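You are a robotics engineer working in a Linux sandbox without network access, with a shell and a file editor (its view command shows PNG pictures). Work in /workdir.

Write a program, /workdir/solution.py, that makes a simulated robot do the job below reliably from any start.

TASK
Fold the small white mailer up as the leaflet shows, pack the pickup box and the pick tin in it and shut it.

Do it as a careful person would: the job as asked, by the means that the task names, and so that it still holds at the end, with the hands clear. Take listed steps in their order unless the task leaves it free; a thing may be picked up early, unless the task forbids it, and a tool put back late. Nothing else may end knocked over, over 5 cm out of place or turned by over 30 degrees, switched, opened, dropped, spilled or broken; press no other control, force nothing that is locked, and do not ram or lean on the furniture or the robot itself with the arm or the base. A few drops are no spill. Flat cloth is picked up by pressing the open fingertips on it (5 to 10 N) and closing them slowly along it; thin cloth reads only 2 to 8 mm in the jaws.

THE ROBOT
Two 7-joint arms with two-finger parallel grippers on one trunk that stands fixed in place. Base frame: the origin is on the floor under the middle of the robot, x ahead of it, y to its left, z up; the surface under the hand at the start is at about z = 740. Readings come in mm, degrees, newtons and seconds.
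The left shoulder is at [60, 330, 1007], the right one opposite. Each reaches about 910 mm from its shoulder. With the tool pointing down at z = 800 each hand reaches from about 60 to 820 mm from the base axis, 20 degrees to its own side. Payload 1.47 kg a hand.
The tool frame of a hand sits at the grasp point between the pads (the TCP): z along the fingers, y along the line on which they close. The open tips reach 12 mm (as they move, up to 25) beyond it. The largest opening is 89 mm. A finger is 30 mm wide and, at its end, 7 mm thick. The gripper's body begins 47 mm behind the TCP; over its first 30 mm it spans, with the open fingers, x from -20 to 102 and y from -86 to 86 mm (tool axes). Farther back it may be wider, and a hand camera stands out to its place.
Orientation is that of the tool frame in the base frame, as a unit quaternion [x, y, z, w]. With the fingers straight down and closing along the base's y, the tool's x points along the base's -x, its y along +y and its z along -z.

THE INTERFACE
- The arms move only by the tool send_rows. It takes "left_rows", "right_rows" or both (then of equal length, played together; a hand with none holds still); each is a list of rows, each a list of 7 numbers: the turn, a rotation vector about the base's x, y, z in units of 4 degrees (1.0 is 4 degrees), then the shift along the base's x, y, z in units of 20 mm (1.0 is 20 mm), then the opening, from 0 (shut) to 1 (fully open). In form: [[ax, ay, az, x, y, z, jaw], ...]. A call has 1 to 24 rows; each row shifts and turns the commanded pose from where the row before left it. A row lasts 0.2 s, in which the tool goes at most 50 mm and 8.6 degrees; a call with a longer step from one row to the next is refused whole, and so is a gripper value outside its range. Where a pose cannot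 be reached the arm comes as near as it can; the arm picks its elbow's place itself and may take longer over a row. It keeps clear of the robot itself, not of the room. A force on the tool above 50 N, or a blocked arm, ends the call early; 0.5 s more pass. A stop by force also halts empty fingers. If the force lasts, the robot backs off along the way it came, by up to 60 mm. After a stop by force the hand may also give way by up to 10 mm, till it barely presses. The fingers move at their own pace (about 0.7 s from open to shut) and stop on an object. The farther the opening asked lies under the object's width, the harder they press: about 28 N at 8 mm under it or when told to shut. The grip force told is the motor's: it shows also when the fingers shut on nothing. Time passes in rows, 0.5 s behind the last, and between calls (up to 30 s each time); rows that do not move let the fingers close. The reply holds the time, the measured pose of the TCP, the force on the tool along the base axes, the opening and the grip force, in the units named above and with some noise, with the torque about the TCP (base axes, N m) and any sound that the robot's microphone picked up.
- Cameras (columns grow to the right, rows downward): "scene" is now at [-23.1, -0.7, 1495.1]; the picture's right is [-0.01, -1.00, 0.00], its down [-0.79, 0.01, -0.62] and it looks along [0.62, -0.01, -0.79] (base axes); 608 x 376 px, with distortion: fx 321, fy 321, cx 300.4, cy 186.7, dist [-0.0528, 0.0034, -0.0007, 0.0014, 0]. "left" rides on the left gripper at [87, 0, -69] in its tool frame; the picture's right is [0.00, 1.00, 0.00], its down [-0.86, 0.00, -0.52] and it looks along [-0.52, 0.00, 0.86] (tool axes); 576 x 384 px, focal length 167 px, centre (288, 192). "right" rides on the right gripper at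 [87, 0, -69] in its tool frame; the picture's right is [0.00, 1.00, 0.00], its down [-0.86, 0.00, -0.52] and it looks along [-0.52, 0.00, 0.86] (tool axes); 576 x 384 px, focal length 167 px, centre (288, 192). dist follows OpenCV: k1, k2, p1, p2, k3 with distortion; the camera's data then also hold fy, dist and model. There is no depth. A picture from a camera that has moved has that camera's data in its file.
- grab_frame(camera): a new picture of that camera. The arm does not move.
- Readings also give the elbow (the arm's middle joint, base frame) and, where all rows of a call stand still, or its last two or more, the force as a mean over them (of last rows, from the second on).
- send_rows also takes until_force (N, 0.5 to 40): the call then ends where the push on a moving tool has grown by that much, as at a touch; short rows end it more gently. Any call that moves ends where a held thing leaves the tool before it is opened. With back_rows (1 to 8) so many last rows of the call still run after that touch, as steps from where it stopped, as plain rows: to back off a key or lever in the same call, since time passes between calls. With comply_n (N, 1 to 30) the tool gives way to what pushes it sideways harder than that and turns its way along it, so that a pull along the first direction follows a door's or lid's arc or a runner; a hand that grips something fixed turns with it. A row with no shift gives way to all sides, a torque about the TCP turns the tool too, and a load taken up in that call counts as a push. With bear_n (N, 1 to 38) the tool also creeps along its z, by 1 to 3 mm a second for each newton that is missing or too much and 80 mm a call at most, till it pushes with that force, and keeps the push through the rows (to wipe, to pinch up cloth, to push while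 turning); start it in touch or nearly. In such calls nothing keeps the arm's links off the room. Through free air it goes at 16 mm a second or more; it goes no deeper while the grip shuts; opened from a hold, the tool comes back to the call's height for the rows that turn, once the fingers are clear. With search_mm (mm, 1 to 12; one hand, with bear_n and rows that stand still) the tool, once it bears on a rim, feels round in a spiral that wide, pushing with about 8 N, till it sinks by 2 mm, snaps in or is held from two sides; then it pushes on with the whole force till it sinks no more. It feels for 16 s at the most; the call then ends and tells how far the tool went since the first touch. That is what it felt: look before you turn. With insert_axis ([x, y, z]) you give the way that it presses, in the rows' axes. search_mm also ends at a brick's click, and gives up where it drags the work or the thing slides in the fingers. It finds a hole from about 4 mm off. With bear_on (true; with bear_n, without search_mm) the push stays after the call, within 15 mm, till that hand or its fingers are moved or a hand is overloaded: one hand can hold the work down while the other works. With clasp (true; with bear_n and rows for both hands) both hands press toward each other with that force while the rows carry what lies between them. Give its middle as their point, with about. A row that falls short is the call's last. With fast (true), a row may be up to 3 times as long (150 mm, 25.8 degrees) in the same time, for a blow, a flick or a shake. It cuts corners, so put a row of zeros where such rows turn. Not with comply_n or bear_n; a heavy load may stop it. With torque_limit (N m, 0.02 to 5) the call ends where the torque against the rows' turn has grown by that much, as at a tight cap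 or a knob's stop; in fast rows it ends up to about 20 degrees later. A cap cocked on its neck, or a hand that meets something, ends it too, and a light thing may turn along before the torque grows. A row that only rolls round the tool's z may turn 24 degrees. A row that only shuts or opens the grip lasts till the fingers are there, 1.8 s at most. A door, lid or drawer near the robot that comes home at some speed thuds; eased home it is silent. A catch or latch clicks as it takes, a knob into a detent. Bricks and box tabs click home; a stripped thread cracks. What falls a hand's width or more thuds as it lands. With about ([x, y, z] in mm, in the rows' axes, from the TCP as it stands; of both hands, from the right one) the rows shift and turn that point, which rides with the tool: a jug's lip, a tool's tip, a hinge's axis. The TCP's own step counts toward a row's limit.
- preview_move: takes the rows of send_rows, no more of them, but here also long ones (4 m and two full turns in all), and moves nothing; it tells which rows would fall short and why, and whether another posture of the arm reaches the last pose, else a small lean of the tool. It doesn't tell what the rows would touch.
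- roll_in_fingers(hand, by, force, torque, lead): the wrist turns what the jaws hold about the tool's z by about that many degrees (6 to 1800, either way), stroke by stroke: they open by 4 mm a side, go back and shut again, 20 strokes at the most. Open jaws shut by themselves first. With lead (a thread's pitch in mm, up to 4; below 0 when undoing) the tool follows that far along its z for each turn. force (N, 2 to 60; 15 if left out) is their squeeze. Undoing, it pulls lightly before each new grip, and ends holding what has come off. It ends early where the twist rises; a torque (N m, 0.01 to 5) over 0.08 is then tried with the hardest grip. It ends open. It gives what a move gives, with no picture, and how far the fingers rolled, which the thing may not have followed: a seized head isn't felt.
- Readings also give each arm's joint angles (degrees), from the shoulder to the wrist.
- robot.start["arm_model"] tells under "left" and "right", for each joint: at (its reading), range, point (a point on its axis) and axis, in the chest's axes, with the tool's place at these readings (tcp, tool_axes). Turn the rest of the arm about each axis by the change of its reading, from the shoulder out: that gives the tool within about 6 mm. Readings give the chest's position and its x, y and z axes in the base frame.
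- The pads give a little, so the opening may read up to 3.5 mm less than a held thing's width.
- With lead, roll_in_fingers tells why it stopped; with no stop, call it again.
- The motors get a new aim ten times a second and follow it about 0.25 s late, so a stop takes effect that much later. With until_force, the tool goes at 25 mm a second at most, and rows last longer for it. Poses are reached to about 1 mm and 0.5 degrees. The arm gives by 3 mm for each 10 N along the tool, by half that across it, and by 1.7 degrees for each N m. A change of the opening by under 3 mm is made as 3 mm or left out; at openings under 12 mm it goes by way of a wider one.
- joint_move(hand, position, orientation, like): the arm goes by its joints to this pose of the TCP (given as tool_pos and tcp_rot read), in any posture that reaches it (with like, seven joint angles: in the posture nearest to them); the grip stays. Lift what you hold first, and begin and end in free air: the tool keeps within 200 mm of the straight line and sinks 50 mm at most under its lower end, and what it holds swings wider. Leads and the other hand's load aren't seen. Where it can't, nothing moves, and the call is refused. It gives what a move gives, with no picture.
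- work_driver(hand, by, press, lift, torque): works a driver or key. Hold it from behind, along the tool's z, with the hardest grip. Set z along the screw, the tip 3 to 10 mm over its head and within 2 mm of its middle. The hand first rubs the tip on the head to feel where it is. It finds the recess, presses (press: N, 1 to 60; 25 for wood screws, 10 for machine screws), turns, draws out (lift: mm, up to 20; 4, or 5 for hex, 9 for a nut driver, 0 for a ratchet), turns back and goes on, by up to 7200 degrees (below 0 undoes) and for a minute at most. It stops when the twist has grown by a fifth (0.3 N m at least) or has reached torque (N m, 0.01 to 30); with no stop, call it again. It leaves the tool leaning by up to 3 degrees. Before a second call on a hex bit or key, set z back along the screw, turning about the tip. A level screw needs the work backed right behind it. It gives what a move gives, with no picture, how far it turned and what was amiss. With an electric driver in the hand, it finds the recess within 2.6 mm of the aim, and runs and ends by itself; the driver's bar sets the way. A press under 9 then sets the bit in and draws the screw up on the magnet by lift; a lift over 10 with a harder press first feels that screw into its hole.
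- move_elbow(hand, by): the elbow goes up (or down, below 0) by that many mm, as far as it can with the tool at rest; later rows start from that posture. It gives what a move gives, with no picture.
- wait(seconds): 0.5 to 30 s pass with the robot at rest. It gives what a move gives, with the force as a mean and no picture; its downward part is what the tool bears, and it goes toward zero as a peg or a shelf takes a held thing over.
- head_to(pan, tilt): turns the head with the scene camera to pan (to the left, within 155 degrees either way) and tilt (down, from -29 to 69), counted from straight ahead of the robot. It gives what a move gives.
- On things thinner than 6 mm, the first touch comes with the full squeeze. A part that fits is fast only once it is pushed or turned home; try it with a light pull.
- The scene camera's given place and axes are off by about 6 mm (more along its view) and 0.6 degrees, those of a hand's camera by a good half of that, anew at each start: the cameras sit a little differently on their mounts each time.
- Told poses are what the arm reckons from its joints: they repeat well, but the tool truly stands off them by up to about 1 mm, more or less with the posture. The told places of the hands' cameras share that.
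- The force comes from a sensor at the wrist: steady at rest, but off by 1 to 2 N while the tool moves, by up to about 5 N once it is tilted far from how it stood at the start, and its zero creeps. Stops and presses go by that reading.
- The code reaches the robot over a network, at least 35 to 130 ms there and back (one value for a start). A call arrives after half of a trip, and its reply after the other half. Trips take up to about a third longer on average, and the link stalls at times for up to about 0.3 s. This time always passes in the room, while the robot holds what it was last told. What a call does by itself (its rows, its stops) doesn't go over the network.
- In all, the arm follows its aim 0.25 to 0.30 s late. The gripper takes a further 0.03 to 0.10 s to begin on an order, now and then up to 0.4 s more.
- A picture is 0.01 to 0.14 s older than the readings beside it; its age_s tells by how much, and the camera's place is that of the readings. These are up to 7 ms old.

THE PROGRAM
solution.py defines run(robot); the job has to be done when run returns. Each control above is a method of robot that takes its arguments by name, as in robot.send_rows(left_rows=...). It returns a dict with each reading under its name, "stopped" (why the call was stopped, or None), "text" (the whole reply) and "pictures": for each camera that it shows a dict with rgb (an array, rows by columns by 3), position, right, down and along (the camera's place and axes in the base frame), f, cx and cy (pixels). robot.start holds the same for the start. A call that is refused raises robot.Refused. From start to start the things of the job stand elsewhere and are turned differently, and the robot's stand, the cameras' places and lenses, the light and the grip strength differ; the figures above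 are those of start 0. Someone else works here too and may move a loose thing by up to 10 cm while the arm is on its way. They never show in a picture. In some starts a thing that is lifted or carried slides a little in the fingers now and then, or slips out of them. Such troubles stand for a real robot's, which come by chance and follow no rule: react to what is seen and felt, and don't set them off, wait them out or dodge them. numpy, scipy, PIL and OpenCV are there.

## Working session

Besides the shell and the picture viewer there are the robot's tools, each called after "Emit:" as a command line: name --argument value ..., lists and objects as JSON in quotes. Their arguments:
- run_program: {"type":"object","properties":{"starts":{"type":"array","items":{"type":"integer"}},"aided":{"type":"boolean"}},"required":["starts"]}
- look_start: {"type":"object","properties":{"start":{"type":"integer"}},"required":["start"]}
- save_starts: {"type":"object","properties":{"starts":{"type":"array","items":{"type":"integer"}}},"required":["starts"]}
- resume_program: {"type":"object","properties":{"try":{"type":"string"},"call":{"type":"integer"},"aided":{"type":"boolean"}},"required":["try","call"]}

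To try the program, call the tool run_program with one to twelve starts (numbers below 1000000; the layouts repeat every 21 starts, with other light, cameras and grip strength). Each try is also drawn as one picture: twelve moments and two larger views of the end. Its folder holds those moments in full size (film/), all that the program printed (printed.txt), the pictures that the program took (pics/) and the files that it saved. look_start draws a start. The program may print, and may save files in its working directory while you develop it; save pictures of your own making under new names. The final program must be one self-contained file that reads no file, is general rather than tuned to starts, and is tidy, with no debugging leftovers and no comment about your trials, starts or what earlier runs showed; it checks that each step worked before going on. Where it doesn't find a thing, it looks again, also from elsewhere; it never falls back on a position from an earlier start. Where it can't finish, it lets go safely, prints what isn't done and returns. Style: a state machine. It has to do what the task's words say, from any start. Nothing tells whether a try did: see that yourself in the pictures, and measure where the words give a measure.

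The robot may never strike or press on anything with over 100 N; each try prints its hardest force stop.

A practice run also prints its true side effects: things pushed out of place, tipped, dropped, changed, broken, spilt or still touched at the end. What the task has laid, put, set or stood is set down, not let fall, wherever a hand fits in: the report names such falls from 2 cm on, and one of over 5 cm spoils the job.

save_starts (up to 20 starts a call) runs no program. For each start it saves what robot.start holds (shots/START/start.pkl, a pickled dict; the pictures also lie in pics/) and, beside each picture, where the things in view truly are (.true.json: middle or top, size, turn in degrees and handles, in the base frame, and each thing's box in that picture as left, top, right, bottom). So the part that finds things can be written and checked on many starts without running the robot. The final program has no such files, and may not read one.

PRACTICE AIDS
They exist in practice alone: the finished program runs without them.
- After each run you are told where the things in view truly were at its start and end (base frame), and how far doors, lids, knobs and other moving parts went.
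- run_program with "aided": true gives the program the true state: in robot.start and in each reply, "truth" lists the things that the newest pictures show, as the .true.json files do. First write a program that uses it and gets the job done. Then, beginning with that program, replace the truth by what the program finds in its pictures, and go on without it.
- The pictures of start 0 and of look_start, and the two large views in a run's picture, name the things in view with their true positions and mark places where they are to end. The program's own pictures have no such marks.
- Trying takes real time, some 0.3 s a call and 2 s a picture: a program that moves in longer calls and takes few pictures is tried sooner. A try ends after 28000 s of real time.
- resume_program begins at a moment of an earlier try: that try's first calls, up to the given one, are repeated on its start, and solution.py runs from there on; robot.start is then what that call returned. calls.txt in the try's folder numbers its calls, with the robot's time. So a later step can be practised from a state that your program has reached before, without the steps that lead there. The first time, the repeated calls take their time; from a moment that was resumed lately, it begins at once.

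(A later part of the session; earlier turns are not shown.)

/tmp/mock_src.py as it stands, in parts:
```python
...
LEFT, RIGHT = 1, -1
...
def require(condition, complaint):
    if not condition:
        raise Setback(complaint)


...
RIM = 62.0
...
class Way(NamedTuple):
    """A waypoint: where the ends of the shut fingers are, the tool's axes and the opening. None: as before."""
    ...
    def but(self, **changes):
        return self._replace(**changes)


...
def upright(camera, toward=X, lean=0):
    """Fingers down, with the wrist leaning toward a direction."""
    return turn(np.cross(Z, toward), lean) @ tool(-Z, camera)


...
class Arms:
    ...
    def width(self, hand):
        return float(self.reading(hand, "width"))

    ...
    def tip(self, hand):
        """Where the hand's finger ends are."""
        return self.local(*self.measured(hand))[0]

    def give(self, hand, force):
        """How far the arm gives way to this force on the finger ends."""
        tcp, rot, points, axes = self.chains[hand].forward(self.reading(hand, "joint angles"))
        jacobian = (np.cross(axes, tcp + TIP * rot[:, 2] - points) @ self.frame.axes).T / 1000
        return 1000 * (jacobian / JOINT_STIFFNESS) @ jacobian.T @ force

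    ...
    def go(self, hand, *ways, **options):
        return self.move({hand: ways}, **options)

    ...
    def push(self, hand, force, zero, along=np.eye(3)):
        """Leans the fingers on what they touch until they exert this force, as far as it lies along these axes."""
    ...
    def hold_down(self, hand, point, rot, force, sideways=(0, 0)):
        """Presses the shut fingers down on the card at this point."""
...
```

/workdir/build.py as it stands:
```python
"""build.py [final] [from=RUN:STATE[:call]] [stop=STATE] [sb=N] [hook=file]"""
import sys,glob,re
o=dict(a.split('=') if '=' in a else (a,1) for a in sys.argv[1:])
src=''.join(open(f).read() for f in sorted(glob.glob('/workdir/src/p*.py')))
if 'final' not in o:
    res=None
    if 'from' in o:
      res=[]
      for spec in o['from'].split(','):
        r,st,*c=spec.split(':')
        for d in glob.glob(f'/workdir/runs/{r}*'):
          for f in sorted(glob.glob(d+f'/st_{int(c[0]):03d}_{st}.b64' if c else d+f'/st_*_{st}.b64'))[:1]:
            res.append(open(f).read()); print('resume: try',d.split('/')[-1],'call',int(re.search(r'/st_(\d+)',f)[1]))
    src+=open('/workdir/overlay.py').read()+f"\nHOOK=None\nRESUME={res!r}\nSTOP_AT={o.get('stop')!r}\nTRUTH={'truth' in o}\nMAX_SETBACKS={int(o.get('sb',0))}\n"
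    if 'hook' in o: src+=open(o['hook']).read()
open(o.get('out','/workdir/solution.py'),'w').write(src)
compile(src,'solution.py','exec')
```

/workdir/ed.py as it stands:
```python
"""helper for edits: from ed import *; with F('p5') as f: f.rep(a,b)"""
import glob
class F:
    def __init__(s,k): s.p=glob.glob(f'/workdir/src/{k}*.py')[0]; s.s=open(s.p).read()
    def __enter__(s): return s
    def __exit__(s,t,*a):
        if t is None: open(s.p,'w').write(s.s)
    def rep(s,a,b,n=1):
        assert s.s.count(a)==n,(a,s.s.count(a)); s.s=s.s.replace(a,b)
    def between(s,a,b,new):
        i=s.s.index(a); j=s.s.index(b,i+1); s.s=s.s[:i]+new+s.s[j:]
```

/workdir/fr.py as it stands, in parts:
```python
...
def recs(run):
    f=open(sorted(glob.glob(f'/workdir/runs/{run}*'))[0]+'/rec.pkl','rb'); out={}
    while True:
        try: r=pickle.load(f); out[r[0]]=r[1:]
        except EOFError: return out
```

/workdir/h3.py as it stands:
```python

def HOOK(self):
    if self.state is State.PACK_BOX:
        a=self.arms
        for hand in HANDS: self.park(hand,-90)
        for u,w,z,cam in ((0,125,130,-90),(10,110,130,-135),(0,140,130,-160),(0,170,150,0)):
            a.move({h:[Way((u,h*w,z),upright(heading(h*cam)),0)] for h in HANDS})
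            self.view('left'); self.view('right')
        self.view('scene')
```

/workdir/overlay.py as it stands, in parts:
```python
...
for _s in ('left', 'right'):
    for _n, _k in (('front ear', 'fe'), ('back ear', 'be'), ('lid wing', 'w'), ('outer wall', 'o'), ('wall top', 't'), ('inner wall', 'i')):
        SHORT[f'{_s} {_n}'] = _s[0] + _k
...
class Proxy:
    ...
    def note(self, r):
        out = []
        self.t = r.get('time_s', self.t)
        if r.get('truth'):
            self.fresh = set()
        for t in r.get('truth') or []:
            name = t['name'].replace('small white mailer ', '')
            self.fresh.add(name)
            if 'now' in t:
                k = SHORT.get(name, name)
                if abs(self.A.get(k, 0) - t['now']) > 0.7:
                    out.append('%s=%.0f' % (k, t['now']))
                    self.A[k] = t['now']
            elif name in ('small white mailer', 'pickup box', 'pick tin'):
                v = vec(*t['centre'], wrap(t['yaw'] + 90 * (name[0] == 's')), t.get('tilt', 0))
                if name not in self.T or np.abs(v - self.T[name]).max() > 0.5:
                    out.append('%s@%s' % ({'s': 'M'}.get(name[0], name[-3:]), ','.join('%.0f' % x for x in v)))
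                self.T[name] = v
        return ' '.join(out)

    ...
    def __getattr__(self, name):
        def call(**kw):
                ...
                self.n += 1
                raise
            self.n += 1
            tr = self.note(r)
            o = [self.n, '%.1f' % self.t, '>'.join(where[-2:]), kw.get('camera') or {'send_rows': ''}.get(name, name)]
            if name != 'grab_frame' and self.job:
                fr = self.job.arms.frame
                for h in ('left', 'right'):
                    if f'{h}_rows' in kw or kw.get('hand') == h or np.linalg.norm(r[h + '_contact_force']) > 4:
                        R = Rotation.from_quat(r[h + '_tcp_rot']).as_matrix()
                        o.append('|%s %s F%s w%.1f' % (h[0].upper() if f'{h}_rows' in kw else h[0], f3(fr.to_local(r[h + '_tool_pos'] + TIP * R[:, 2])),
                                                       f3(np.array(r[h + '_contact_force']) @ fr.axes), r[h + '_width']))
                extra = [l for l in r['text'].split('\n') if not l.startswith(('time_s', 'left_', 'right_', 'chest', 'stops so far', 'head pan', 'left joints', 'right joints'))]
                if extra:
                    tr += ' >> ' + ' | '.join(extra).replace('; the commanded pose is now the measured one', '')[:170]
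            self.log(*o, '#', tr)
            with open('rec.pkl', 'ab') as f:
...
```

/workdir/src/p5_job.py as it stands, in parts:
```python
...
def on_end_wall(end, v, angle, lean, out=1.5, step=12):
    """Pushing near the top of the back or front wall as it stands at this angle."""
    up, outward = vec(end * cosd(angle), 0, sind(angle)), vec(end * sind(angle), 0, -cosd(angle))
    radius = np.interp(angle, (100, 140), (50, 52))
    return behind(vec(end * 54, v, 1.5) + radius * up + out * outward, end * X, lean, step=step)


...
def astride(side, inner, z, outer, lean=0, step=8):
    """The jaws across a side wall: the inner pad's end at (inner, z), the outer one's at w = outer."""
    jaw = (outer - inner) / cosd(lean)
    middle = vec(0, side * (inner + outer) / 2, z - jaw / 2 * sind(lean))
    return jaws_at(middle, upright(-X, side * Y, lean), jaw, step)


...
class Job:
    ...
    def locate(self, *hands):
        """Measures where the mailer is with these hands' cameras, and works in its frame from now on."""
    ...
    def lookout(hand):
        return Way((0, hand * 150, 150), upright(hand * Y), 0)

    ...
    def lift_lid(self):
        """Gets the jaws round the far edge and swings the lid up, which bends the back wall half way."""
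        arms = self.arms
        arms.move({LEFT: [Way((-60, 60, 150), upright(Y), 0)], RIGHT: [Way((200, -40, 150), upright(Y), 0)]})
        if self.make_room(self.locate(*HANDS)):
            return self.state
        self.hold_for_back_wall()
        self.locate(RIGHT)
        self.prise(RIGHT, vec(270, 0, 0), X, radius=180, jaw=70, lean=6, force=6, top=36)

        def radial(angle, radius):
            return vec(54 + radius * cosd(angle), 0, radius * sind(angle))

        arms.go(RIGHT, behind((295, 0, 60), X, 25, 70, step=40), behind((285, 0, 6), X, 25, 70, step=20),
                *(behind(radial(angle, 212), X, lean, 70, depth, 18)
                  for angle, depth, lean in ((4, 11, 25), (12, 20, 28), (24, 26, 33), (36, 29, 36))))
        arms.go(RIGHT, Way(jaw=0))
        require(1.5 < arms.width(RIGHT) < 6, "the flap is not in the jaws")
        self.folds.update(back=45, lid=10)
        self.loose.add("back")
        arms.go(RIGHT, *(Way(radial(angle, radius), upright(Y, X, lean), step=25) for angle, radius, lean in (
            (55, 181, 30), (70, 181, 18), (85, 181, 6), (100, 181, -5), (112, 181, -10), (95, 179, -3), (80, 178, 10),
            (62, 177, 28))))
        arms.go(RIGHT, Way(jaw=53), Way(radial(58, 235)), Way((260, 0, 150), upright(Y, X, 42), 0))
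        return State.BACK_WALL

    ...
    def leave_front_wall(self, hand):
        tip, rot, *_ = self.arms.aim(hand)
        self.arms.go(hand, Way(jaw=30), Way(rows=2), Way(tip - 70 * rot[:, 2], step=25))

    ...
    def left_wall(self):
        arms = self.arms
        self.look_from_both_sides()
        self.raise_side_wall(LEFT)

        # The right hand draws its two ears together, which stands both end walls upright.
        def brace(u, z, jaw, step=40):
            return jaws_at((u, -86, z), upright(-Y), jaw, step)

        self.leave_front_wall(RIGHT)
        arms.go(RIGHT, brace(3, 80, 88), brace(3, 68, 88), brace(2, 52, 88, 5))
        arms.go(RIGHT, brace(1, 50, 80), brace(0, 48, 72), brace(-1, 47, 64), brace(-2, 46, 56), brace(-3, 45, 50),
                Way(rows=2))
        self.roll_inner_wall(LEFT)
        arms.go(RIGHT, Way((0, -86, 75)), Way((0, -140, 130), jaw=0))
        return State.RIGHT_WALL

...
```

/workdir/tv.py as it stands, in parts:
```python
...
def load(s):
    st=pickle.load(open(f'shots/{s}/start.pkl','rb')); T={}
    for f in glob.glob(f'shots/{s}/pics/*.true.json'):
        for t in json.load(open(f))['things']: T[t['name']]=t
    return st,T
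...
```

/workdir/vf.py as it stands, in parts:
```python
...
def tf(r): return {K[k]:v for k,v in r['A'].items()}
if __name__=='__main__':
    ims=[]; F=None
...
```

```bash
cd /workdir && grep -n "def roll_inner_wall" -A32 runs/053*/solution.py; grep -n "def roll_inner_wall" -A30 runs/052*/solution.py; python3 lg.py 052 120 -v | cut -c1-190 | tail -40
```

```text
1242:    def roll_inner_wall(self, side):
1243-        """Rolls the inner wall over the ears and pinches it low down, so that its tabs drop into their slots."""
1244-        arms = self.arms
1245-        arms.go(side, *(astride(side, *station) for station in (
1246-            (45, 72, 98, 5), (43, 64, 94, 15), (43, 60, 90, 20), (42, 44, 90, 15), (47, 30, 90, 10), (54, 18, 90, 5),
1247-            (58, 10, 90), (60, 8, 90))))
1248-        arms.go(side, astride(side, 66, 8, 90), astride(side, 72, 8, 90).but(rows=2), astride(side, 77, 8, 90).but(rows=2))
1249-        heard, zero = arms.clicks, arms.force(side) * (0, 0, 0)
1250-        for _ in range(2):
1251-            arms.go(side, astride(side, 80, 8, 90).but(jaw=0, rows=2))
1252-            require(7 < arms.width(side) < 13, "the side wall is not doubled between the jaws")
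1253-            arms.push(side, -27 * Z, zero)
1254-            arms.go(side, Way(arms.tip(side) - arms.give(side, 4 * Z), step=6))
1255-            if arms.clicks > heard:
1256-                break
1257-            arms.go(side, Way(jaw=14, rows=2))
1258-        arms.go(side, astride(side, 60, 7, 100).but(rows=2), astride(side, 60, 90, 100, step=25))
1259-        self.seat(side)
1260-        require(arms.clicks > heard, "the tabs did not click home")
1261-        self.folds.update({"front": 89, "back": 89} | {(name, side): 90 for name in (
1262-            "outer", "top", "inner", "front ear", "back ear")})
1263-        self.loose -= {("outer", side)}
1264-
1265-    def seat(self, side):
1266-        """Presses on the top of a side wall, which drives its tabs home."""
1267-        rot = upright(-X, side * Y, 15)
1268-        self.arms.go(side, Way((0, side * 80, 100), rot, 0))
1269-        self.arms.hold_down(side, (0, side * 80, RIM), rot, 25, (0, -side * 3))
1270-
1271-    def left_wall(self):
1272-        arms = self.arms
1273-        self.look_from_both_sides()
1274-        self.steady(RIGHT)
1234:    def roll_inner_wall(self, side):
1235-        """Rolls the inner wall over the ears and pinches it low down, so that its tabs drop into their slots."""
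1236-        arms = self.arms
1237-        arms.go(side, *(astride(side, *station) for station in (
1238-            (45, 72, 98, 5), (43, 64, 94, 15), (43, 60, 90, 20), (42, 44, 90, 15), (47, 30, 90, 10), (54, 18, 90, 5),
1239-            (58, 10, 90), (60, 8, 90))))
1240-        arms.go(side, astride(side, 66, 8, 90), astride(side, 72, 8, 90).but(rows=2), astride(side, 77, 8, 90).but(rows=2))
1241-        arms.go(side, astride(side, 80, 8, 90).but(jaw=0, rows=2))
1242-        require(7 < arms.width(side) < 13, "the side wall is not doubled between the jaws")
1243-        heard = arms.clicks
1244-        for _ in range(8):
1245-            arms.shift(side, arms.give(side, -5 * Z), step=4)
1246-            if arms.force(side)[2] > 33 or arms.tip(side)[2] < 3.5:
1247-                break
1248-        arms.go(side, astride(side, 80, arms.tip(side)[2], 90).but(jaw=0))
1249-        require(arms.clicks > heard, "the tabs did not click home")
1250-        arms.go(side, astride(side, 60, 7, 100).but(rows=2), astride(side, 60, 90, 100, step=25))
1251-        self.folds.update({"front": 90, "back": 90} | {(name, side): 90 for name in (
1252-            "outer", "top", "inner", "front ear", "back ear")})
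1253-        self.loose = {"lid"} | {(ear, hand) for ear in ("front ear", "back ear") for hand in HANDS}
1254-
1255-    def seat(self, side, force):
1256-        """Presses on the top of a side wall, which drives its tabs home."""
1257-        rot = upright(-X, side * Y, 15)
1258-        self.arms.go(side, Way((0, side * 80, 110), rot, 0))
1259-        self.arms.hold_down(side, (0, side * 80, RIM), rot, force, (0, -side * 3))
1260-
1261-    def check_side_wall(self, side):
1262-        self.arms.go(side, Way((0, side * 90, 150), upright(-X), 0))
1263-        sprung = {("outer", side): 50, ("top", side): 40, ("inner", side): 60}
1264-        require(self.bare(self.locate(side), sprung), "the side wall sprang open")
122 left_wall:1269>steady:964  |R -2,-31,8 F2,2,20 #
123 left_wall:1269>steady:964  |R -2,-32,8 F2,1,21 #
124 locate:877 left #
   fit ['left'] 34 494,-45,-0 share 0.88
   locate: err 1.1,-1.2,-0.1 before 0.8,-0.8,-0.2
125 left_wall:1271>raise_side_wall:1220  |L 0,240,131 F-0,-0,0 |r -2,-31,8 F2,1,20 # F=74
126 left_wall:1271>raise_side_wall:1222  |L -0,233,9 F-0,0,0 |r -2,-31,8 F2,1,21 #
127 left_wall:1271>raise_side_wall:1224  |L 1,227,1 F-2,10,7 |r -2,-31,8 F2,1,20 #
128 left_wall:1271>raise_side_wall:1227  |L 0,224,20 F-0,8,1 |r -2,-32,8 F2,1,21 # M@493,-45,0,0 li=7 lt=8 lo=2
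129 left_wall:1271>raise_side_wall:1228  |L 1,78,94 F-1,2,1 |r -3,-35,8 F-0,-4,22 # M@493,-49,0,0 li=10 lt=12 F=74 lo=96 lbe=103 lfe=113
130 left_wall:1271>raise_side_wall:1230  |L -0,69,94 F0,2,1 |r -3,-35,8 F-0,-4,22 # F=70 lo=98 lfe=114 lbe=106
131 left_wall:1271>raise_side_wall:1231 left #
132 left_wall:1271>raise_side_wall:1232  |L 0,77,81 F0,1,3 w50.0 |r -3,-35,8 F-0,-4,23 # li=13 lt=30 lo=99 F=68 lbe=110 lfe=118
133 left_wall:1277  |R 5,-86,46 F0,-0,10 w87.5 # lt=36 rbe=78 rfe=80 lo=96 lbe=108 B=70
134 left_wall:1279  |R -1,-86,45 F1,-0,4 w49.5 # M@493,-50,0,0 li=11 lt=45 rbe=77 rfe=79 lo=90 lbe=90 lfe=90 B=89
135 left_wall:1281>roll_inner_wall:1237  |L 0,72,11 F-0,-4,5 w30.5 |r -1,-86,46 F1,0,5 w49.5 # li=60 lt=99 F=91
136 left_wall:1281>roll_inner_wall:1240  |L 1,81,12 F-0,-0,2 w15.5 # M@494,-47,0,0 li=101 lo=89 lt=72 rfe=74 rbe=72 F=91 >> stopped in row 5 (right hand): the held thing left the tool
137 left_wall:1281>roll_inner_wall:1240  |L 1,81,12 F1,-1,5 w15.2 |R -1,-86,46 F-0,-0,8 w50.0 # li=102 B=90
138 left_wall:1281>roll_inner_wall:1241  |L 1,83,11 F0,0,6 w9.2 |r -1,-86,46 F1,1,7 w50.0 # li=110 lt=70 rfe=75 rbe=73
139 left_wall:1281>roll_inner_wall:1245  |L 1,83,11 F3,-1,7 w9.2 |r -1,-86,46 F1,1,6 w50.0 #
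140 left_wall:1281>roll_inner_wall:1245  |L 1,83,11 F2,-1,12 w9.2 |r -2,-86,46 F1,0,7 w50.0 #
141 left_wall:1281>roll_inner_wall:1245  |L 1,83,11 F4,-2,14 w9.2 |r -2,-86,46 F1,1,6 w49.5 #
142 left_wall:1281>roll_inner_wall:1245  |L 0,83,11 F6,-3,16 w9.2 |r -2,-86,46 F1,1,7 w49.5 # li=110 lt=70
143 left_wall:1281>roll_inner_wall:1245  |L -1,84,9 F7,-4,18 w9.2 |r -2,-86,46 F0,0,7 w50.0 # M@493,-47,0,0 li=102 lt=78
144 left_wall:1281>roll_inner_wall:1245  |L -1,84,9 F8,-3,23 w9.2 |r -2,-85,46 F0,1,7 w49.5 #
145 left_wall:1281>roll_inner_wall:1245  |L -1,84,9 F10,-5,24 w9.2 |r -2,-85,46 F0,1,7 w50.0 # li=102 lt=79
146 left_wall:1281>roll_inner_wall:1245  |L -1,84,8 F11,-5,28 w9.2 |r -2,-85,46 F0,1,7 w50.0 #
147 left_wall:1281>roll_inner_wall:1248  |L 0,84,9 F-1,1,1 w9.2 |r -2,-85,46 F-0,1,8 w50.0 # M@494,-46,742,0,1 li=100 lt=80 rfe=74 rbe=72 >> heard: click, click
148 left_wall:1281>roll_inner_wall:1250  |L 1,79,90 F-0,0,0 w40.5 |r -2,-85,46 F-0,0,7 w50.0 # M@494,-46,742,0,0 li=99 L=-18
149 left_wall:1282  |R -0,-140,128 F0,1,0 # M@493,-46,0,0 L=-17 rbe=69 rfe=70
150 left_wall:1283>check_side_wall:1262  |L 1,89,150 F-0,0,0 #
151 locate:877 left #
   fit ['left'] 34 508,-46,-4 share 0.43
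152 locate:880 scene #
   fit ['left', 'scene'] 34 506,-46,-4 share 0.40
   fit ['left', 'scene'] 34 506,-46,-4 share 0.42
!!!!! SETBACK the mailer is not to be seen
153 let_go:923  |L 1,88,240 F-0,0,0 w12.0 #
154 let_go:923  |R -0,-140,217 F0,1,0 w12.0 #
===== LEFT_WALL after call 154 L=-17 B=90 F=91 lbe=90 rbe=69 rfe=70 lfe=90 li=99 lt=80 lo=89
```

```bash
cd /workdir && cat > tab.py <<'EOF'
"""tab.py RUN from to: the tab's place in the side wall's plane"""
import sys,glob,pickle,math,numpy as np
def recs(d):
    f=open(d+'/rec.pkl','rb'); out=[]
    while True:
        try: out.append(pickle.load(f))
        except EOFError: return out
def tab(o,t,i):
    w,z=88.2,1.5
    for L,a in ((59,o),(6.9,o+t),(59.9,o+t+i)):
        w+=L*math.cos(math.radians(a)); z+=L*math.sin(math.radians(a))
    return w,z
if __name__=='__main__':
  for d in sorted(glob.glob(f'/workdir/runs/{sys.argv[1]}*')):
    print(d); A={}
    for n,name,kw,r in recs(d):
        for t in r.get('truth') or []:
            if 'now' in t: A[t['name'].replace('small white mailer ','')]=t['now']
        if not int(sys.argv[2])<=n<=int(sys.argv[3]): continue
        for s in ('left','right'):
            v=[A.get(f'{s} {k}',0) for k in ('outer wall','wall top','inner wall')]
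            if v[2]>70 and f'{s}_rows' in kw:
                print(n,s,'o %.1f t %.1f i %.1f'%tuple(v),'tab w %.2f z %.2f'%tab(*v),'F',np.round(r[s+'_contact_force']),'w',r[s+'_width'],'ears %.1f %.1f'%(A.get(s+' front ear',0),A.get(s+' back ear',0)),'F/B %.1f %.1f'%(A['front wall'],A['back wall']),'CLICK'*('click' in r['text']))
EOF
python3 tab.py 052 130 150; python3 tab.py 053 130 158; python3 tab.py 054 125 150; python3 tab.py 048 100 200
```

```text
/workdir/runs/052_start0
136 left o 89.4 t 72.2 i 101.0 tab w 74.56 z 3.27 F [-0. -0.  2.] w 15.5 ears 89.5 89.4 F/B 91.3 89.0 
137 left o 89.4 t 71.8 i 101.8 tab w 74.99 z 3.27 F [ 1. -1.  5.] w 15.2 ears 89.5 89.5 F/B 91.4 90.3 
138 left o 90.0 t 69.5 i 110.5 tab w 81.74 z 3.02 F [0. 0. 6.] w 9.2 ears 89.5 89.5 F/B 91.4 90.7 
139 left o 90.0 t 69.6 i 110.5 tab w 81.84 z 3.01 F [ 3. -1.  7.] w 9.2 ears 89.5 89.5 F/B 91.4 90.7 
140 left o 90.0 t 69.7 i 110.4 tab w 81.83 z 2.99 F [ 2. -1. 12.] w 9.2 ears 89.5 89.5 F/B 91.4 90.7 
141 left o 90.0 t 69.9 i 110.1 tab w 81.72 z 2.97 F [ 4. -2. 14.] w 9.2 ears 89.5 89.5 F/B 91.4 90.7 
142 left o 90.0 t 70.4 i 109.7 tab w 81.80 z 2.91 F [ 6. -3. 16.] w 9.2 ears 89.5 89.5 F/B 91.4 90.7 
143 left o 89.7 t 78.1 i 102.2 tab w 81.76 z 2.06 F [ 7. -4. 18.] w 9.2 ears 89.5 89.5 F/B 91.3 90.8 
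144 left o 89.7 t 78.5 i 101.9 tab w 81.86 z 2.01 F [ 8. -3. 23.] w 9.2 ears 89.5 89.5 F/B 91.3 90.8 
145 left o 89.7 t 78.8 i 101.5 tab w 81.75 z 1.97 F [10. -5. 24.] w 9.2 ears 89.5 89.5 F/B 91.3 90.8 
146 left o 89.7 t 79.4 i 101.0 tab w 81.84 z 1.90 F [11. -5. 28.] w 9.2 ears 89.5 89.5 F/B 91.3 90.8 
147 left o 89.8 t 80.1 i 100.3 tab w 81.82 z 1.81 F [-1.  1.  1.] w 9.2 ears 89.5 89.5 F/B 91.3 90.9 CLICK
148 left o 89.6 t 80.0 i 99.2 tab w 80.57 z 1.86 F [0. 0. 0.] w 40.5 ears 89.5 89.5 F/B 91.3 90.9 
150 left o 89.6 t 80.0 i 99.2 tab w 80.57 z 1.86 F [-0.  0.  0.] w 0.0 ears 89.5 89.5 F/B 91.1 90.8 
/workdir/runs/053_start0
135 left o 89.4 t 72.3 i 100.8 tab w 74.45 z 3.28 F [ 0. -5.  5.] w 15.5 ears 89.5 89.5 F/B 91.3 90.3 
136 left o 90.0 t 70.4 i 109.7 tab w 81.80 z 2.91 F [-0. -3.  5.] w 9.2 ears 89.5 89.5 F/B 91.3 90.7 
137 left o 90.0 t 70.8 i 109.4 tab w 81.89 z 2.87 F [ 7. -2. 19.] w 9.2 ears 89.5 89.5 F/B 91.3 90.7 
138 left o 89.9 t 71.1 i 109.0 tab w 81.78 z 2.85 F [ 4. -4. 21.] w 9.2 ears 89.5 89.5 F/B 91.3 90.7 
139 left o 89.9 t 71.6 i 108.6 tab w 81.86 z 2.79 F [ 3. -2. 22.] w 9.2 ears 89.5 89.5 F/B 91.3 90.7 
140 left o 89.9 t 72.3 i 107.9 tab w 81.84 z 2.71 F [ 2. -1. 24.] w 9.2 ears 89.5 89.5 F/B 91.3 90.7 
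141 left o 89.9 t 73.1 i 107.1 tab w 81.81 z 2.62 F [-1.  0.  5.] w 9.2 ears 89.5 89.5 F/B 91.3 90.7 
142 left o 89.7 t 74.7 i 104.4 tab w 80.61 z 2.47 F [-0.  0.  0.] w 14.0 ears 89.5 89.5 F/B 91.3 90.6 
143 left o 89.8 t 75.6 i 104.7 tab w 81.83 z 2.34 F [-2. -1.  0.] w 9.2 ears 89.5 89.5 F/B 91.3 90.6 
144 left o 89.8 t 75.8 i 104.5 tab w 81.83 z 2.32 F [ 7. -3. 18.] w 9.2 ears 89.5 89.5 F/B 91.3 90.6 
145 left o 89.8 t 76.1 i 104.2 tab w 81.82 z 2.28 F [ 3. -3. 22.] w 9.2 ears 89.5 89.5 F/B 91.3 90.6 
146 left o 89.8 t 76.4 i 103.9 tab w 81.81 z 2.25 F [ 3. -2. 22.] w 9.2 ears 89.5 89.5 F/B 91.3 90.6 
147 left o 89.8 t 76.9 i 103.4 tab w 81.80 z 2.19 F [ 4. -1. 24.] w 9.2 ears 89.5 89.5 F/B 91.3 90.6 
148 left o 89.8 t 77.5 i 102.9 tab w 81.88 z 2.12 F [-2.  0.  3.] w 9.2 ears 89.5 89.5 F/B 91.3 90.6 
149 left o 89.7 t 77.6 i 101.6 tab w 80.63 z 2.13 F [-0.  0.  0.] w 14.5 ears 89.5 89.5 F/B 91.3 90.6 
150 left o 89.7 t 77.6 i 101.6 tab w 80.63 z 2.13 F [-0.  0.  0.] w 40.5 ears 89.5 89.5 F/B 91.3 90.6 
151 left o 89.7 t 77.6 i 101.6 tab w 80.63 z 2.13 F [-0.  0.  0.] w 0.0 ears 89.5 89.5 F/B 91.3 90.6 
152 left o 89.7 t 77.6 i 101.6 tab w 80.63 z 2.13 F [-0.  0.  0.] w 0.0 ears 89.5 89.5 F/B 91.3 90.6 
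153 left o 89.5 t 84.4 i 94.8 tab w 80.49 z 1.35 F [ 5. -2. 17.] w 0.0 ears 89.5 89.5 F/B 91.3 90.6 CLICK
154 left o 89.8 t 88.0 i 92.4 tab w 81.72 z 0.86 F [ 6. -0. 18.] w 0.0 ears 89.5 89.5 F/B 91.3 90.6 
155 left o 89.9 t 91.5 i 89.0 tab w 81.82 z 0.43 F [ 4. -1. 20.] w 0.0 ears 89.5 89.5 F/B 91.3 90.6 
156 left o 90.4 t 92.2 i 88.3 tab w 81.84 z 0.29 F [ 5. -0. 20.] w 0.0 ears 90.0 90.0 F/B 91.3 90.6 
157 left o 90.4 t 93.8 i 86.7 tab w 81.85 z 0.10 F [ 3.  1. 21.] w 0.0 ears 90.0 90.0 F/B 91.3 90.6 
158 left o 89.5 t 92.7 i 86.6 tab w 80.57 z 0.35 F [-0.  0.  0.] w 0.0 ears 89.5 89.5 F/B 91.3 90.5 
/workdir/runs/054_start0
129 left o 89.4 t 72.7 i 100.1 tab w 74.12 z 3.27 F [-1. -4.  6.] w 16.0 ears 89.5 89.5 F/B 91.3 91.3 
130 left o 90.0 t 69.1 i 111.0 tab w 81.86 z 3.06 F [ 1. -3.  0.] w 9.2 ears 89.5 89.5 F/B 91.4 91.4 
131 left o 90.0 t 69.2 i 110.9 tab w 81.85 z 3.05 F [-4.  1. 14.] w 9.2 ears 89.5 89.5 F/B 91.4 91.4 
132 left o 89.7 t 69.6 i 106.5 tab w 77.67 z 3.20 F [ 0. -2.  0.] w 12.8 ears 89.5 89.5 F/B 91.4 91.4 
133 left o 89.7 t 69.6 i 106.6 tab w 77.77 z 3.19 F [0. 0. 4.] w 13.2 ears 89.5 89.5 F/B 91.4 91.4 
134 left o 90.0 t 68.7 i 111.3 tab w 81.77 z 3.11 F [-0.  0. -2.] w 9.5 ears 89.6 89.6 F/B 91.4 91.3 
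135 left o 90.0 t 69.6 i 110.5 tab w 81.84 z 3.01 F [ 2. -1.  1.] w 9.2 ears 89.5 89.5 F/B 91.4 91.3 
136 left o 90.0 t 69.6 i 109.9 tab w 81.21 z 3.01 F [ 2. -0.  3.] w 12.5 ears 89.5 89.5 F/B 91.4 91.3 
137 left o 89.9 t 69.5 i 109.4 tab w 80.59 z 3.04 F [1. 1. 3.] w 12.5 ears 89.5 89.5 F/B 91.4 91.3 
138 left o 89.9 t 69.6 i 109.3 tab w 80.59 z 3.03 F [0. 0. 0.] w 39.5 ears 89.5 89.5 F/B 91.4 91.3 
139 left o 89.9 t 69.7 i 109.2 tab w 80.58 z 3.02 F [-0.  0.  0.] w 0.0 ears 89.5 89.5 F/B 91.4 91.3 
140 left o 89.9 t 69.7 i 109.2 tab w 80.58 z 3.02 F [-0.  1.  0.] w 0.0 ears 89.5 89.5 F/B 91.4 91.3 
141 left o 89.8 t 70.8 i 108.2 tab w 80.64 z 2.90 F [ 4. -1. 21.] w 0.0 ears 89.5 89.5 F/B 91.4 91.3 
142 left o 89.8 t 70.9 i 108.0 tab w 80.53 z 2.90 F [ 4.  1. 22.] w 0.0 ears 89.5 89.5 F/B 91.4 91.3 
143 left o 89.8 t 71.0 i 107.9 tab w 80.53 z 2.88 F [ 2.  2. 22.] w 0.0 ears 89.5 89.5 F/B 91.4 91.3 
144 left o 89.8 t 71.1 i 107.9 tab w 80.63 z 2.87 F [ 2.  2. 22.] w 0.0 ears 89.5 89.5 F/B 91.4 91.3 
145 left o 89.8 t 71.2 i 107.8 tab w 80.63 z 2.86 F [ 2.  3. 24.] w 0.0 ears 89.5 89.5 F/B 91.4 91.3 
146 left o 89.8 t 70.6 i 108.3 tab w 80.55 z 2.93 F [-0.  1.  0.] w 0.0 ears 89.5 89.5 F/B 91.4 91.3 
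147 left o 89.8 t 70.6 i 108.3 tab w 80.55 z 2.93 F [-0.  0.  0.] w 12.0 ears 89.5 89.5 F/B 91.4 91.0 
/workdir/runs/048_start0
135 left o 89.8 t 69.5 i 108.6 tab w 79.76 z 3.08 F [ 0. -0.  0.] w 14.0 ears 89.5 89.5 F/B 91.4 89.0 
136 left o 89.8 t 69.5 i 108.6 tab w 79.76 z 3.08 F [ 0. -0. -0.] w 14.0 ears 89.5 89.5 F/B 91.4 90.0 
137 left o 90.0 t 69.7 i 110.3 tab w 81.73 z 2.99 F [ 0. -2.  0.] w 9.2 ears 89.5 89.5 F/B 91.4 90.0 
/workdir/runs/048_start16
155 left o 89.0 t 91.1 i 71.9 tab w 63.82 z 3.51 F [ 0. -3.  2.] w 29.6 ears 89.4 89.4 F/B 91.3 88.8 
156 left o 89.8 t 69.6 i 107.7 tab w 78.92 z 3.10 F [-1. -1.  0.] w 14.0 ears 89.5 89.5 F/B 91.4 89.7 
157 left o 89.8 t 69.6 i 107.6 tab w 78.81 z 3.11 F [-0. -0.  0.] w 14.0 ears 89.5 89.5 F/B 91.5 91.1 
158 left o 90.0 t 69.5 i 110.6 tab w 81.84 z 3.02 F [0. 0. 0.] w 9.1 ears 89.5 89.5 F/B 91.4 91.3 
/workdir/runs/048_start9
156 left o 89.5 t 71.7 i 101.9 tab w 74.99 z 3.26 F [ 1. -1.  7.] w 15.7 ears 89.5 89.5 F/B 89.5 89.8 
157 left o 90.1 t 69.7 i 110.4 tab w 81.83 z 2.98 F [ 1. -1.  4.] w 9.6 ears 89.7 89.7 F/B 90.0 90.8 
158 left o 89.7 t 77.0 i 102.1 tab w 80.54 z 2.20 F [ 0. -0.  0.] w 39.1 ears 89.5 89.5 F/B 90.0 90.8 
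160 left o 89.7 t 77.2 i 101.9 tab w 80.53 z 2.18 F [ 1. -0.  0.] w 39.1 ears 89.4 89.5 F/B 82.7 90.8 
161 left o 89.7 t 77.2 i 101.9 tab w 80.53 z 2.18 F [0. 0. 0.] w 0.0 ears 89.4 89.5 F/B 82.7 90.8 
165 left o 89.7 t 77.2 i 101.9 tab w 80.53 z 2.18 F [0. 0. 1.] w 0.0 ears 89.4 89.5 F/B 82.7 90.8 
166 left o 89.7 t 77.2 i 101.9 tab w 80.53 z 2.18 F [ 0. -0.  0.] w 0.0 ears 89.4 89.5 F/B 82.7 90.8 
167 left o 89.7 t 77.2 i 101.9 tab w 80.53 z 2.18 F [ 1. -1.  1.] w 0.0 ears 89.4 89.5 F/B 82.7 90.8 
170 left o 89.7 t 77.2 i 101.9 tab w 80.53 z 2.18 F [ 0. -0.  1.] w 0.0 ears 89.4 89.5 F/B 82.7 90.8 
171 left o 89.7 t 77.2 i 101.9 tab w 80.53 z 2.18 F [ 0. -0.  0.] w 0.0 ears 89.4 89.5 F/B 82.7 90.8 
172 left o 89.6 t 80.1 i 99.1 tab w 80.57 z 1.85 F [ 5. -1. 19.] w 0.0 ears 89.4 89.4 F/B 82.8 82.9 
173 left o 89.6 t 80.4 i 98.8 tab w 80.56 z 1.81 F [ 3. -1. 22.] w 0.0 ears 89.5 89.4 F/B 86.1 85.8 CLICK
174 left o 89.6 t 80.4 i 98.8 tab w 80.56 z 1.81 F [ 2. -0. 24.] w 0.0 ears 89.5 89.5 F/B 87.4 87.2 
187 left o 89.5 t 88.6 i 90.7 tab w 80.56 z 0.84 F [ 0. -0.  0.] w 11.9 ears 89.4 89.5 F/B 87.8 87.8 
191 left o 89.5 t 88.6 i 90.7 tab w 80.56 z 0.84 F [ 0. -0.  1.] w 11.9 ears 89.4 89.5 F/B 87.8 87.8 
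192 left o 89.5 t 88.6 i 90.7 tab w 80.56 z 0.84 F [ 1. -0.  0.] w 11.9 ears 89.4 89.5 F/B 87.8 87.8 
193 left o 89.5 t 88.6 i 90.7 tab w 80.56 z 0.84 F [ 0. -1.  1.] w 0.0 ears 89.4 89.5 F/B 87.8 87.8 
197 left o 89.5 t 88.6 i 90.7 tab w 80.56 z 0.84 F [ 0. -0.  1.] w 0.0 ears 89.4 89.5 F/B 87.8 87.8 
198 left o 89.5 t 88.6 i 90.7 tab w 80.56 z 0.84 F [ 1. -0.  0.] w 0.0 ears 89.4 89.5 F/B 87.8 87.8 
199 left o 89.5 t 88.6 i 90.7 tab w 80.56 z 0.84 F [ 2.  0. 24.] w 0.0 ears 89.4 89.5 F/B 87.8 87.8 
```

```bash
cd /workdir
python3 - <<'EOF'
from ed import *
with F('p5') as f:
    f.between('''        for _ in range(2):
            # The tabs find''','''        require(arms.clicks > heard, "the tabs did not click home")''','''        # The pinch brings the tabs over their slots, and the pads drag them in.
        arms.go(side, astride(side, 80, 12, 90).but(jaw=7.5, rows=3))
        require(7 < arms.width(side) < 13, "the side wall is not doubled between the jaws")
        for force in (18, 27, 35):
            if arms.clicks == heard:
                arms.push(side, -force * Z, np.zeros(3))
        arms.go(side, Way(arms.tip(side) - arms.give(side, 5 * Z), step=6))
        arms.go(side, Way(jaw=14, rows=2))
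        arms.go(side, astride(side, 60, 9, 100).but(rows=2), astride(side, 60, 90, 100, step=25),
                Way((0, side * 80, 95), jaw=0))
        arms.hold_down(side, (0, side * 80, RIM), upright(-X), 20)
        arms.go(side, Way((0, side * 80, 66), step=6), Way((0, side * 90, 110)))
''')
    f.rep('''        self.leave_front_wall(RIGHT)
        arms.go(RIGHT, brace(3, 80, 88)''','''        self.leave_front_wall(RIGHT)
        arms.go(RIGHT, self.lookout(RIGHT).but(jaw=88))
        self.locate(RIGHT)
        arms.go(RIGHT, brace(3, 80, 88)''')
EOF
sed -n '/def roll_inner_wall/,/def right_wall/p' src/p5_job.py; python3 build.py from=048:LEFT_WALL truth hook=h3.py
```

```text
    def roll_inner_wall(self, side):
        """Rolls the inner wall over the ears, lets its tabs drop into their slots and presses them home."""
        arms, heard = self.arms, self.arms.clicks
        arms.go(side, *(astride(side, *station) for station in (
            (45, 72, 98, 5), (43, 64, 94, 15), (43, 60, 90, 20), (42, 44, 90, 15), (47, 30, 90, 10), (54, 18, 90, 5),
            (58, 10, 90), (60, 8, 90))))
        arms.go(side, astride(side, 66, 8, 90), astride(side, 72, 8, 90).but(rows=2), astride(side, 77, 8, 90).but(rows=2))
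        # The pinch brings the tabs over their slots, and the pads drag them in.
        arms.go(side, astride(side, 80, 12, 90).but(jaw=7.5, rows=3))
        require(7 < arms.width(side) < 13, "the side wall is not doubled between the jaws")
        for force in (18, 27, 35):
            if arms.clicks == heard:
                arms.push(side, -force * Z, np.zeros(3))
        arms.go(side, Way(arms.tip(side) - arms.give(side, 5 * Z), step=6))
        arms.go(side, Way(jaw=14, rows=2))
        arms.go(side, astride(side, 60, 9, 100).but(rows=2), astride(side, 60, 90, 100, step=25),
                Way((0, side * 80, 95), jaw=0))
        arms.hold_down(side, (0, side * 80, RIM), upright(-X), 20)
        arms.go(side, Way((0, side * 80, 66), step=6), Way((0, side * 90, 110)))
        require(arms.clicks > heard, "the tabs did not click home")
        self.folds.update({"front": 89, "back": 89} | {(name, side): 90 for name in (
            "outer", "top", "inner", "front ear", "back ear")})
        self.loose -= {("outer", side)}

    def left_wall(self):
        arms = self.arms
        self.look_from_both_sides()
        self.raise_side_wall(LEFT)

        # The right hand draws its two ears together, which stands both end walls upright.
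        def brace(u, z, jaw, step=40):
            return jaws_at((u, -86, z), upright(-Y), jaw, step)

        self.leave_front_wall(RIGHT)
        arms.go(RIGHT, self.lookout(RIGHT).but(jaw=88))
        self.locate(RIGHT)
        arms.go(RIGHT, brace(3, 80, 88), brace(3, 68, 88), brace(2, 52, 88, 5))
        arms.go(RIGHT, brace(1, 50, 80), brace(0, 48, 72), brace(-1, 47, 64), brace(-2, 46, 56), brace(-3, 45, 50),
                Way(rows=2))
        self.roll_inner_wall(LEFT)
        arms.go(RIGHT, Way((0, -86, 75)), Way((0, -140, 130), jaw=0))
        return State.RIGHT_WALL

    def right_wall(self):
resume: try 048_start16 call 132
resume: try 048_start9 call 132
resume: try 048_start0 call 109
```

Emit:
resume_program --try "048_start0" --call 109 --aided true

```text
start 0: the program ran to its end; ended at 413 s after 143 calls; force stops 0; side effects: none; picture: runs/055_start0/film.png
truly, at the start (base frame, mm): small white mailer middle [568.0, -66.0, 741.0], turned -94.0 degrees; pickup box middle [579.0, 262.0, 749.0], turned -73.0 degrees; small white mailer inside top [572.0, -66.0, 743.0], turned -94.0 degrees; pick tin middle [594.0, -343.0, 748.0], turned -3.0 degrees; small white mailer right inner wall middle [555.0, -248.0, 741.0], turned to 0.0 degrees (shut 90.0, open 0.0); small white mailer right wall top middle [557.0, -216.0, 741.0], turned to 0.0 degrees (shut 90.0, open 0.0); small white mailer right outer wall middle [560.0, -183.0, 741.0], turned to -0.0 degrees (shut 90.0, open 0.0); small white mailer right front ear middle [478.0, -168.0, 741.0], turned to -0.0 degrees (shut 90.0, open 0.0); small white mailer right back ear middle [642.0, -180.0, 741.0], turned to 0.0 degrees (shut 90.0, open 0.0); small white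 mailer front wall middle [485.0, -59.0, 741.0], turned to 0.0 degrees (shut 90.0, open 0.0); small white mailer right lid wing middle [726.0, -176.0, 741.0], turned to 0.0 degrees (shut 90.0, open 0.0); small white mailer back wall middle [652.0, -72.0, 741.0], turned to -0.0 degrees (shut 90.0, open 0.0); small white mailer lid middle [733.0, -78.0, 741.0], turned to -0.0 degrees (shut 90.0, open 0.0); lamp jewel middle [448.0, -230.0, 585.0], turned -90.0 degrees; small white mailer left front ear middle [494.0, 49.0, 741.0], turned to -0.0 degrees (shut 90.0, open 0.0); amplifier chassis middle [520.0, 455.0, 624.0], turned -90.0 degrees
truly, at the end (base frame, mm): small white mailer middle [494.0, -51.0, 741.0], turned -91.0 degrees; pickup box middle [498.0, -4.0, 752.0], turned 179.0 degrees; small white mailer inside top [498.0, -51.0, 743.0], turned -91.0 degrees; pick tin middle [594.0, -343.0, 748.0], turned -3.0 degrees; small white mailer right lid wing middle [562.0, -151.0, 851.0], turned to -1.4 degrees (shut 90.0, open 0.0); small white mailer left lid wing middle [566.0, 46.0, 851.0], turned to 0.0 degrees (shut 90.0, open 0.0); small white mailer left wall top middle [495.0, 34.0, 800.0], turned to 93.2 degrees (shut 90.0, open 0.0); small white mailer tuck flap middle [586.0, -53.0, 925.0], turned to -0.7 degrees (shut 90.0, open 0.0); small white mailer right wall top middle [492.0, -136.0, 800.0], turned to 93.5 degrees (shut 90.0, open 0.0); small white mailer left front ear middle [465.0, 35.0, 770.0], turned to 89.5 degrees (shut 90.0, open 0.0); small white mailer left outer wall middle [496.0, 37.0, 771.0], turned to 89.5 degrees (shut 90.0, open 0.0); small white mailer left inner wall middle [495.0, 30.0, 771.0], turned to 86.1 degrees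 (shut 90.0, open 0.0); small white mailer right outer wall middle [492.0, -140.0, 771.0], turned to 89.5 degrees (shut 90.0, open 0.0); small white mailer right inner wall middle [492.0, -133.0, 771.0], turned to 85.8 degrees (shut 90.0, open 0.0); small white mailer lid middle [563.0, -53.0, 851.0], turned to -16.0 degrees (shut 90.0, open 0.0); small white mailer right front ear middle [461.0, -136.0, 770.0], turned to 89.5 degrees (shut 90.0, open 0.0)
truly, parts that move: small white mailer right inner wall turns from 90 (shut) to 0 (open) degrees: 0 at the start, 0 to 108.3 on the way, 85.8 at the end; small white mailer right wall top turns from 90 (shut) to 0 (open) degrees: 0 at the start, 0 to 98.9 on the way, 93.5 at the end; small white mailer right outer wall turns from 90 (shut) to 0 (open) degrees: -0 at the start, -0 to 90.4 on the way, 89.5 at the end; small white mailer right front ear turns from 90 (shut) to 0 (open) degrees: -0 at the start, -0 to 90 on the way, 89.5 at the end; small white mailer right back ear turns from 90 (shut) to 0 (open) degrees: 0 at the start, 0 to 90 on the way, 89.5 at the end; small white mailer front wall turns from 90 (shut) to 0 (open) degrees: 0 at the start, 0 to 91.5 on the way, 90.1 at the end; small white mailer right lid wing turns from 90 (shut) to 0 (open) degrees: 0 at the start, -1.5 to 0 on the way, -1.4 at the end; small white mailer back wall turns from 90 (shut) to 0 (open) degrees: -0 at the start, -0 to 91.3 on the way, 89.3 at the end
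call 250 PACK_TIN: the pick tin is hard to make out
stop before PACK_TIN call 252 t 412.8 L=-17 B=89 F=90 lbe=90 rbe=90 rfe=90 lfe=90 ro=89 li=86 lt=94 lo=90 rw=-2 ri=86 rt=94
end t 412.8 calls 252 T=-1 L=-17 B=89 F=90 lbe=90 rbe=90 rfe=90 lfe=90 ro=89 li=86 lt=94 lo=90 rw=-2 ri=86 rt=94
```

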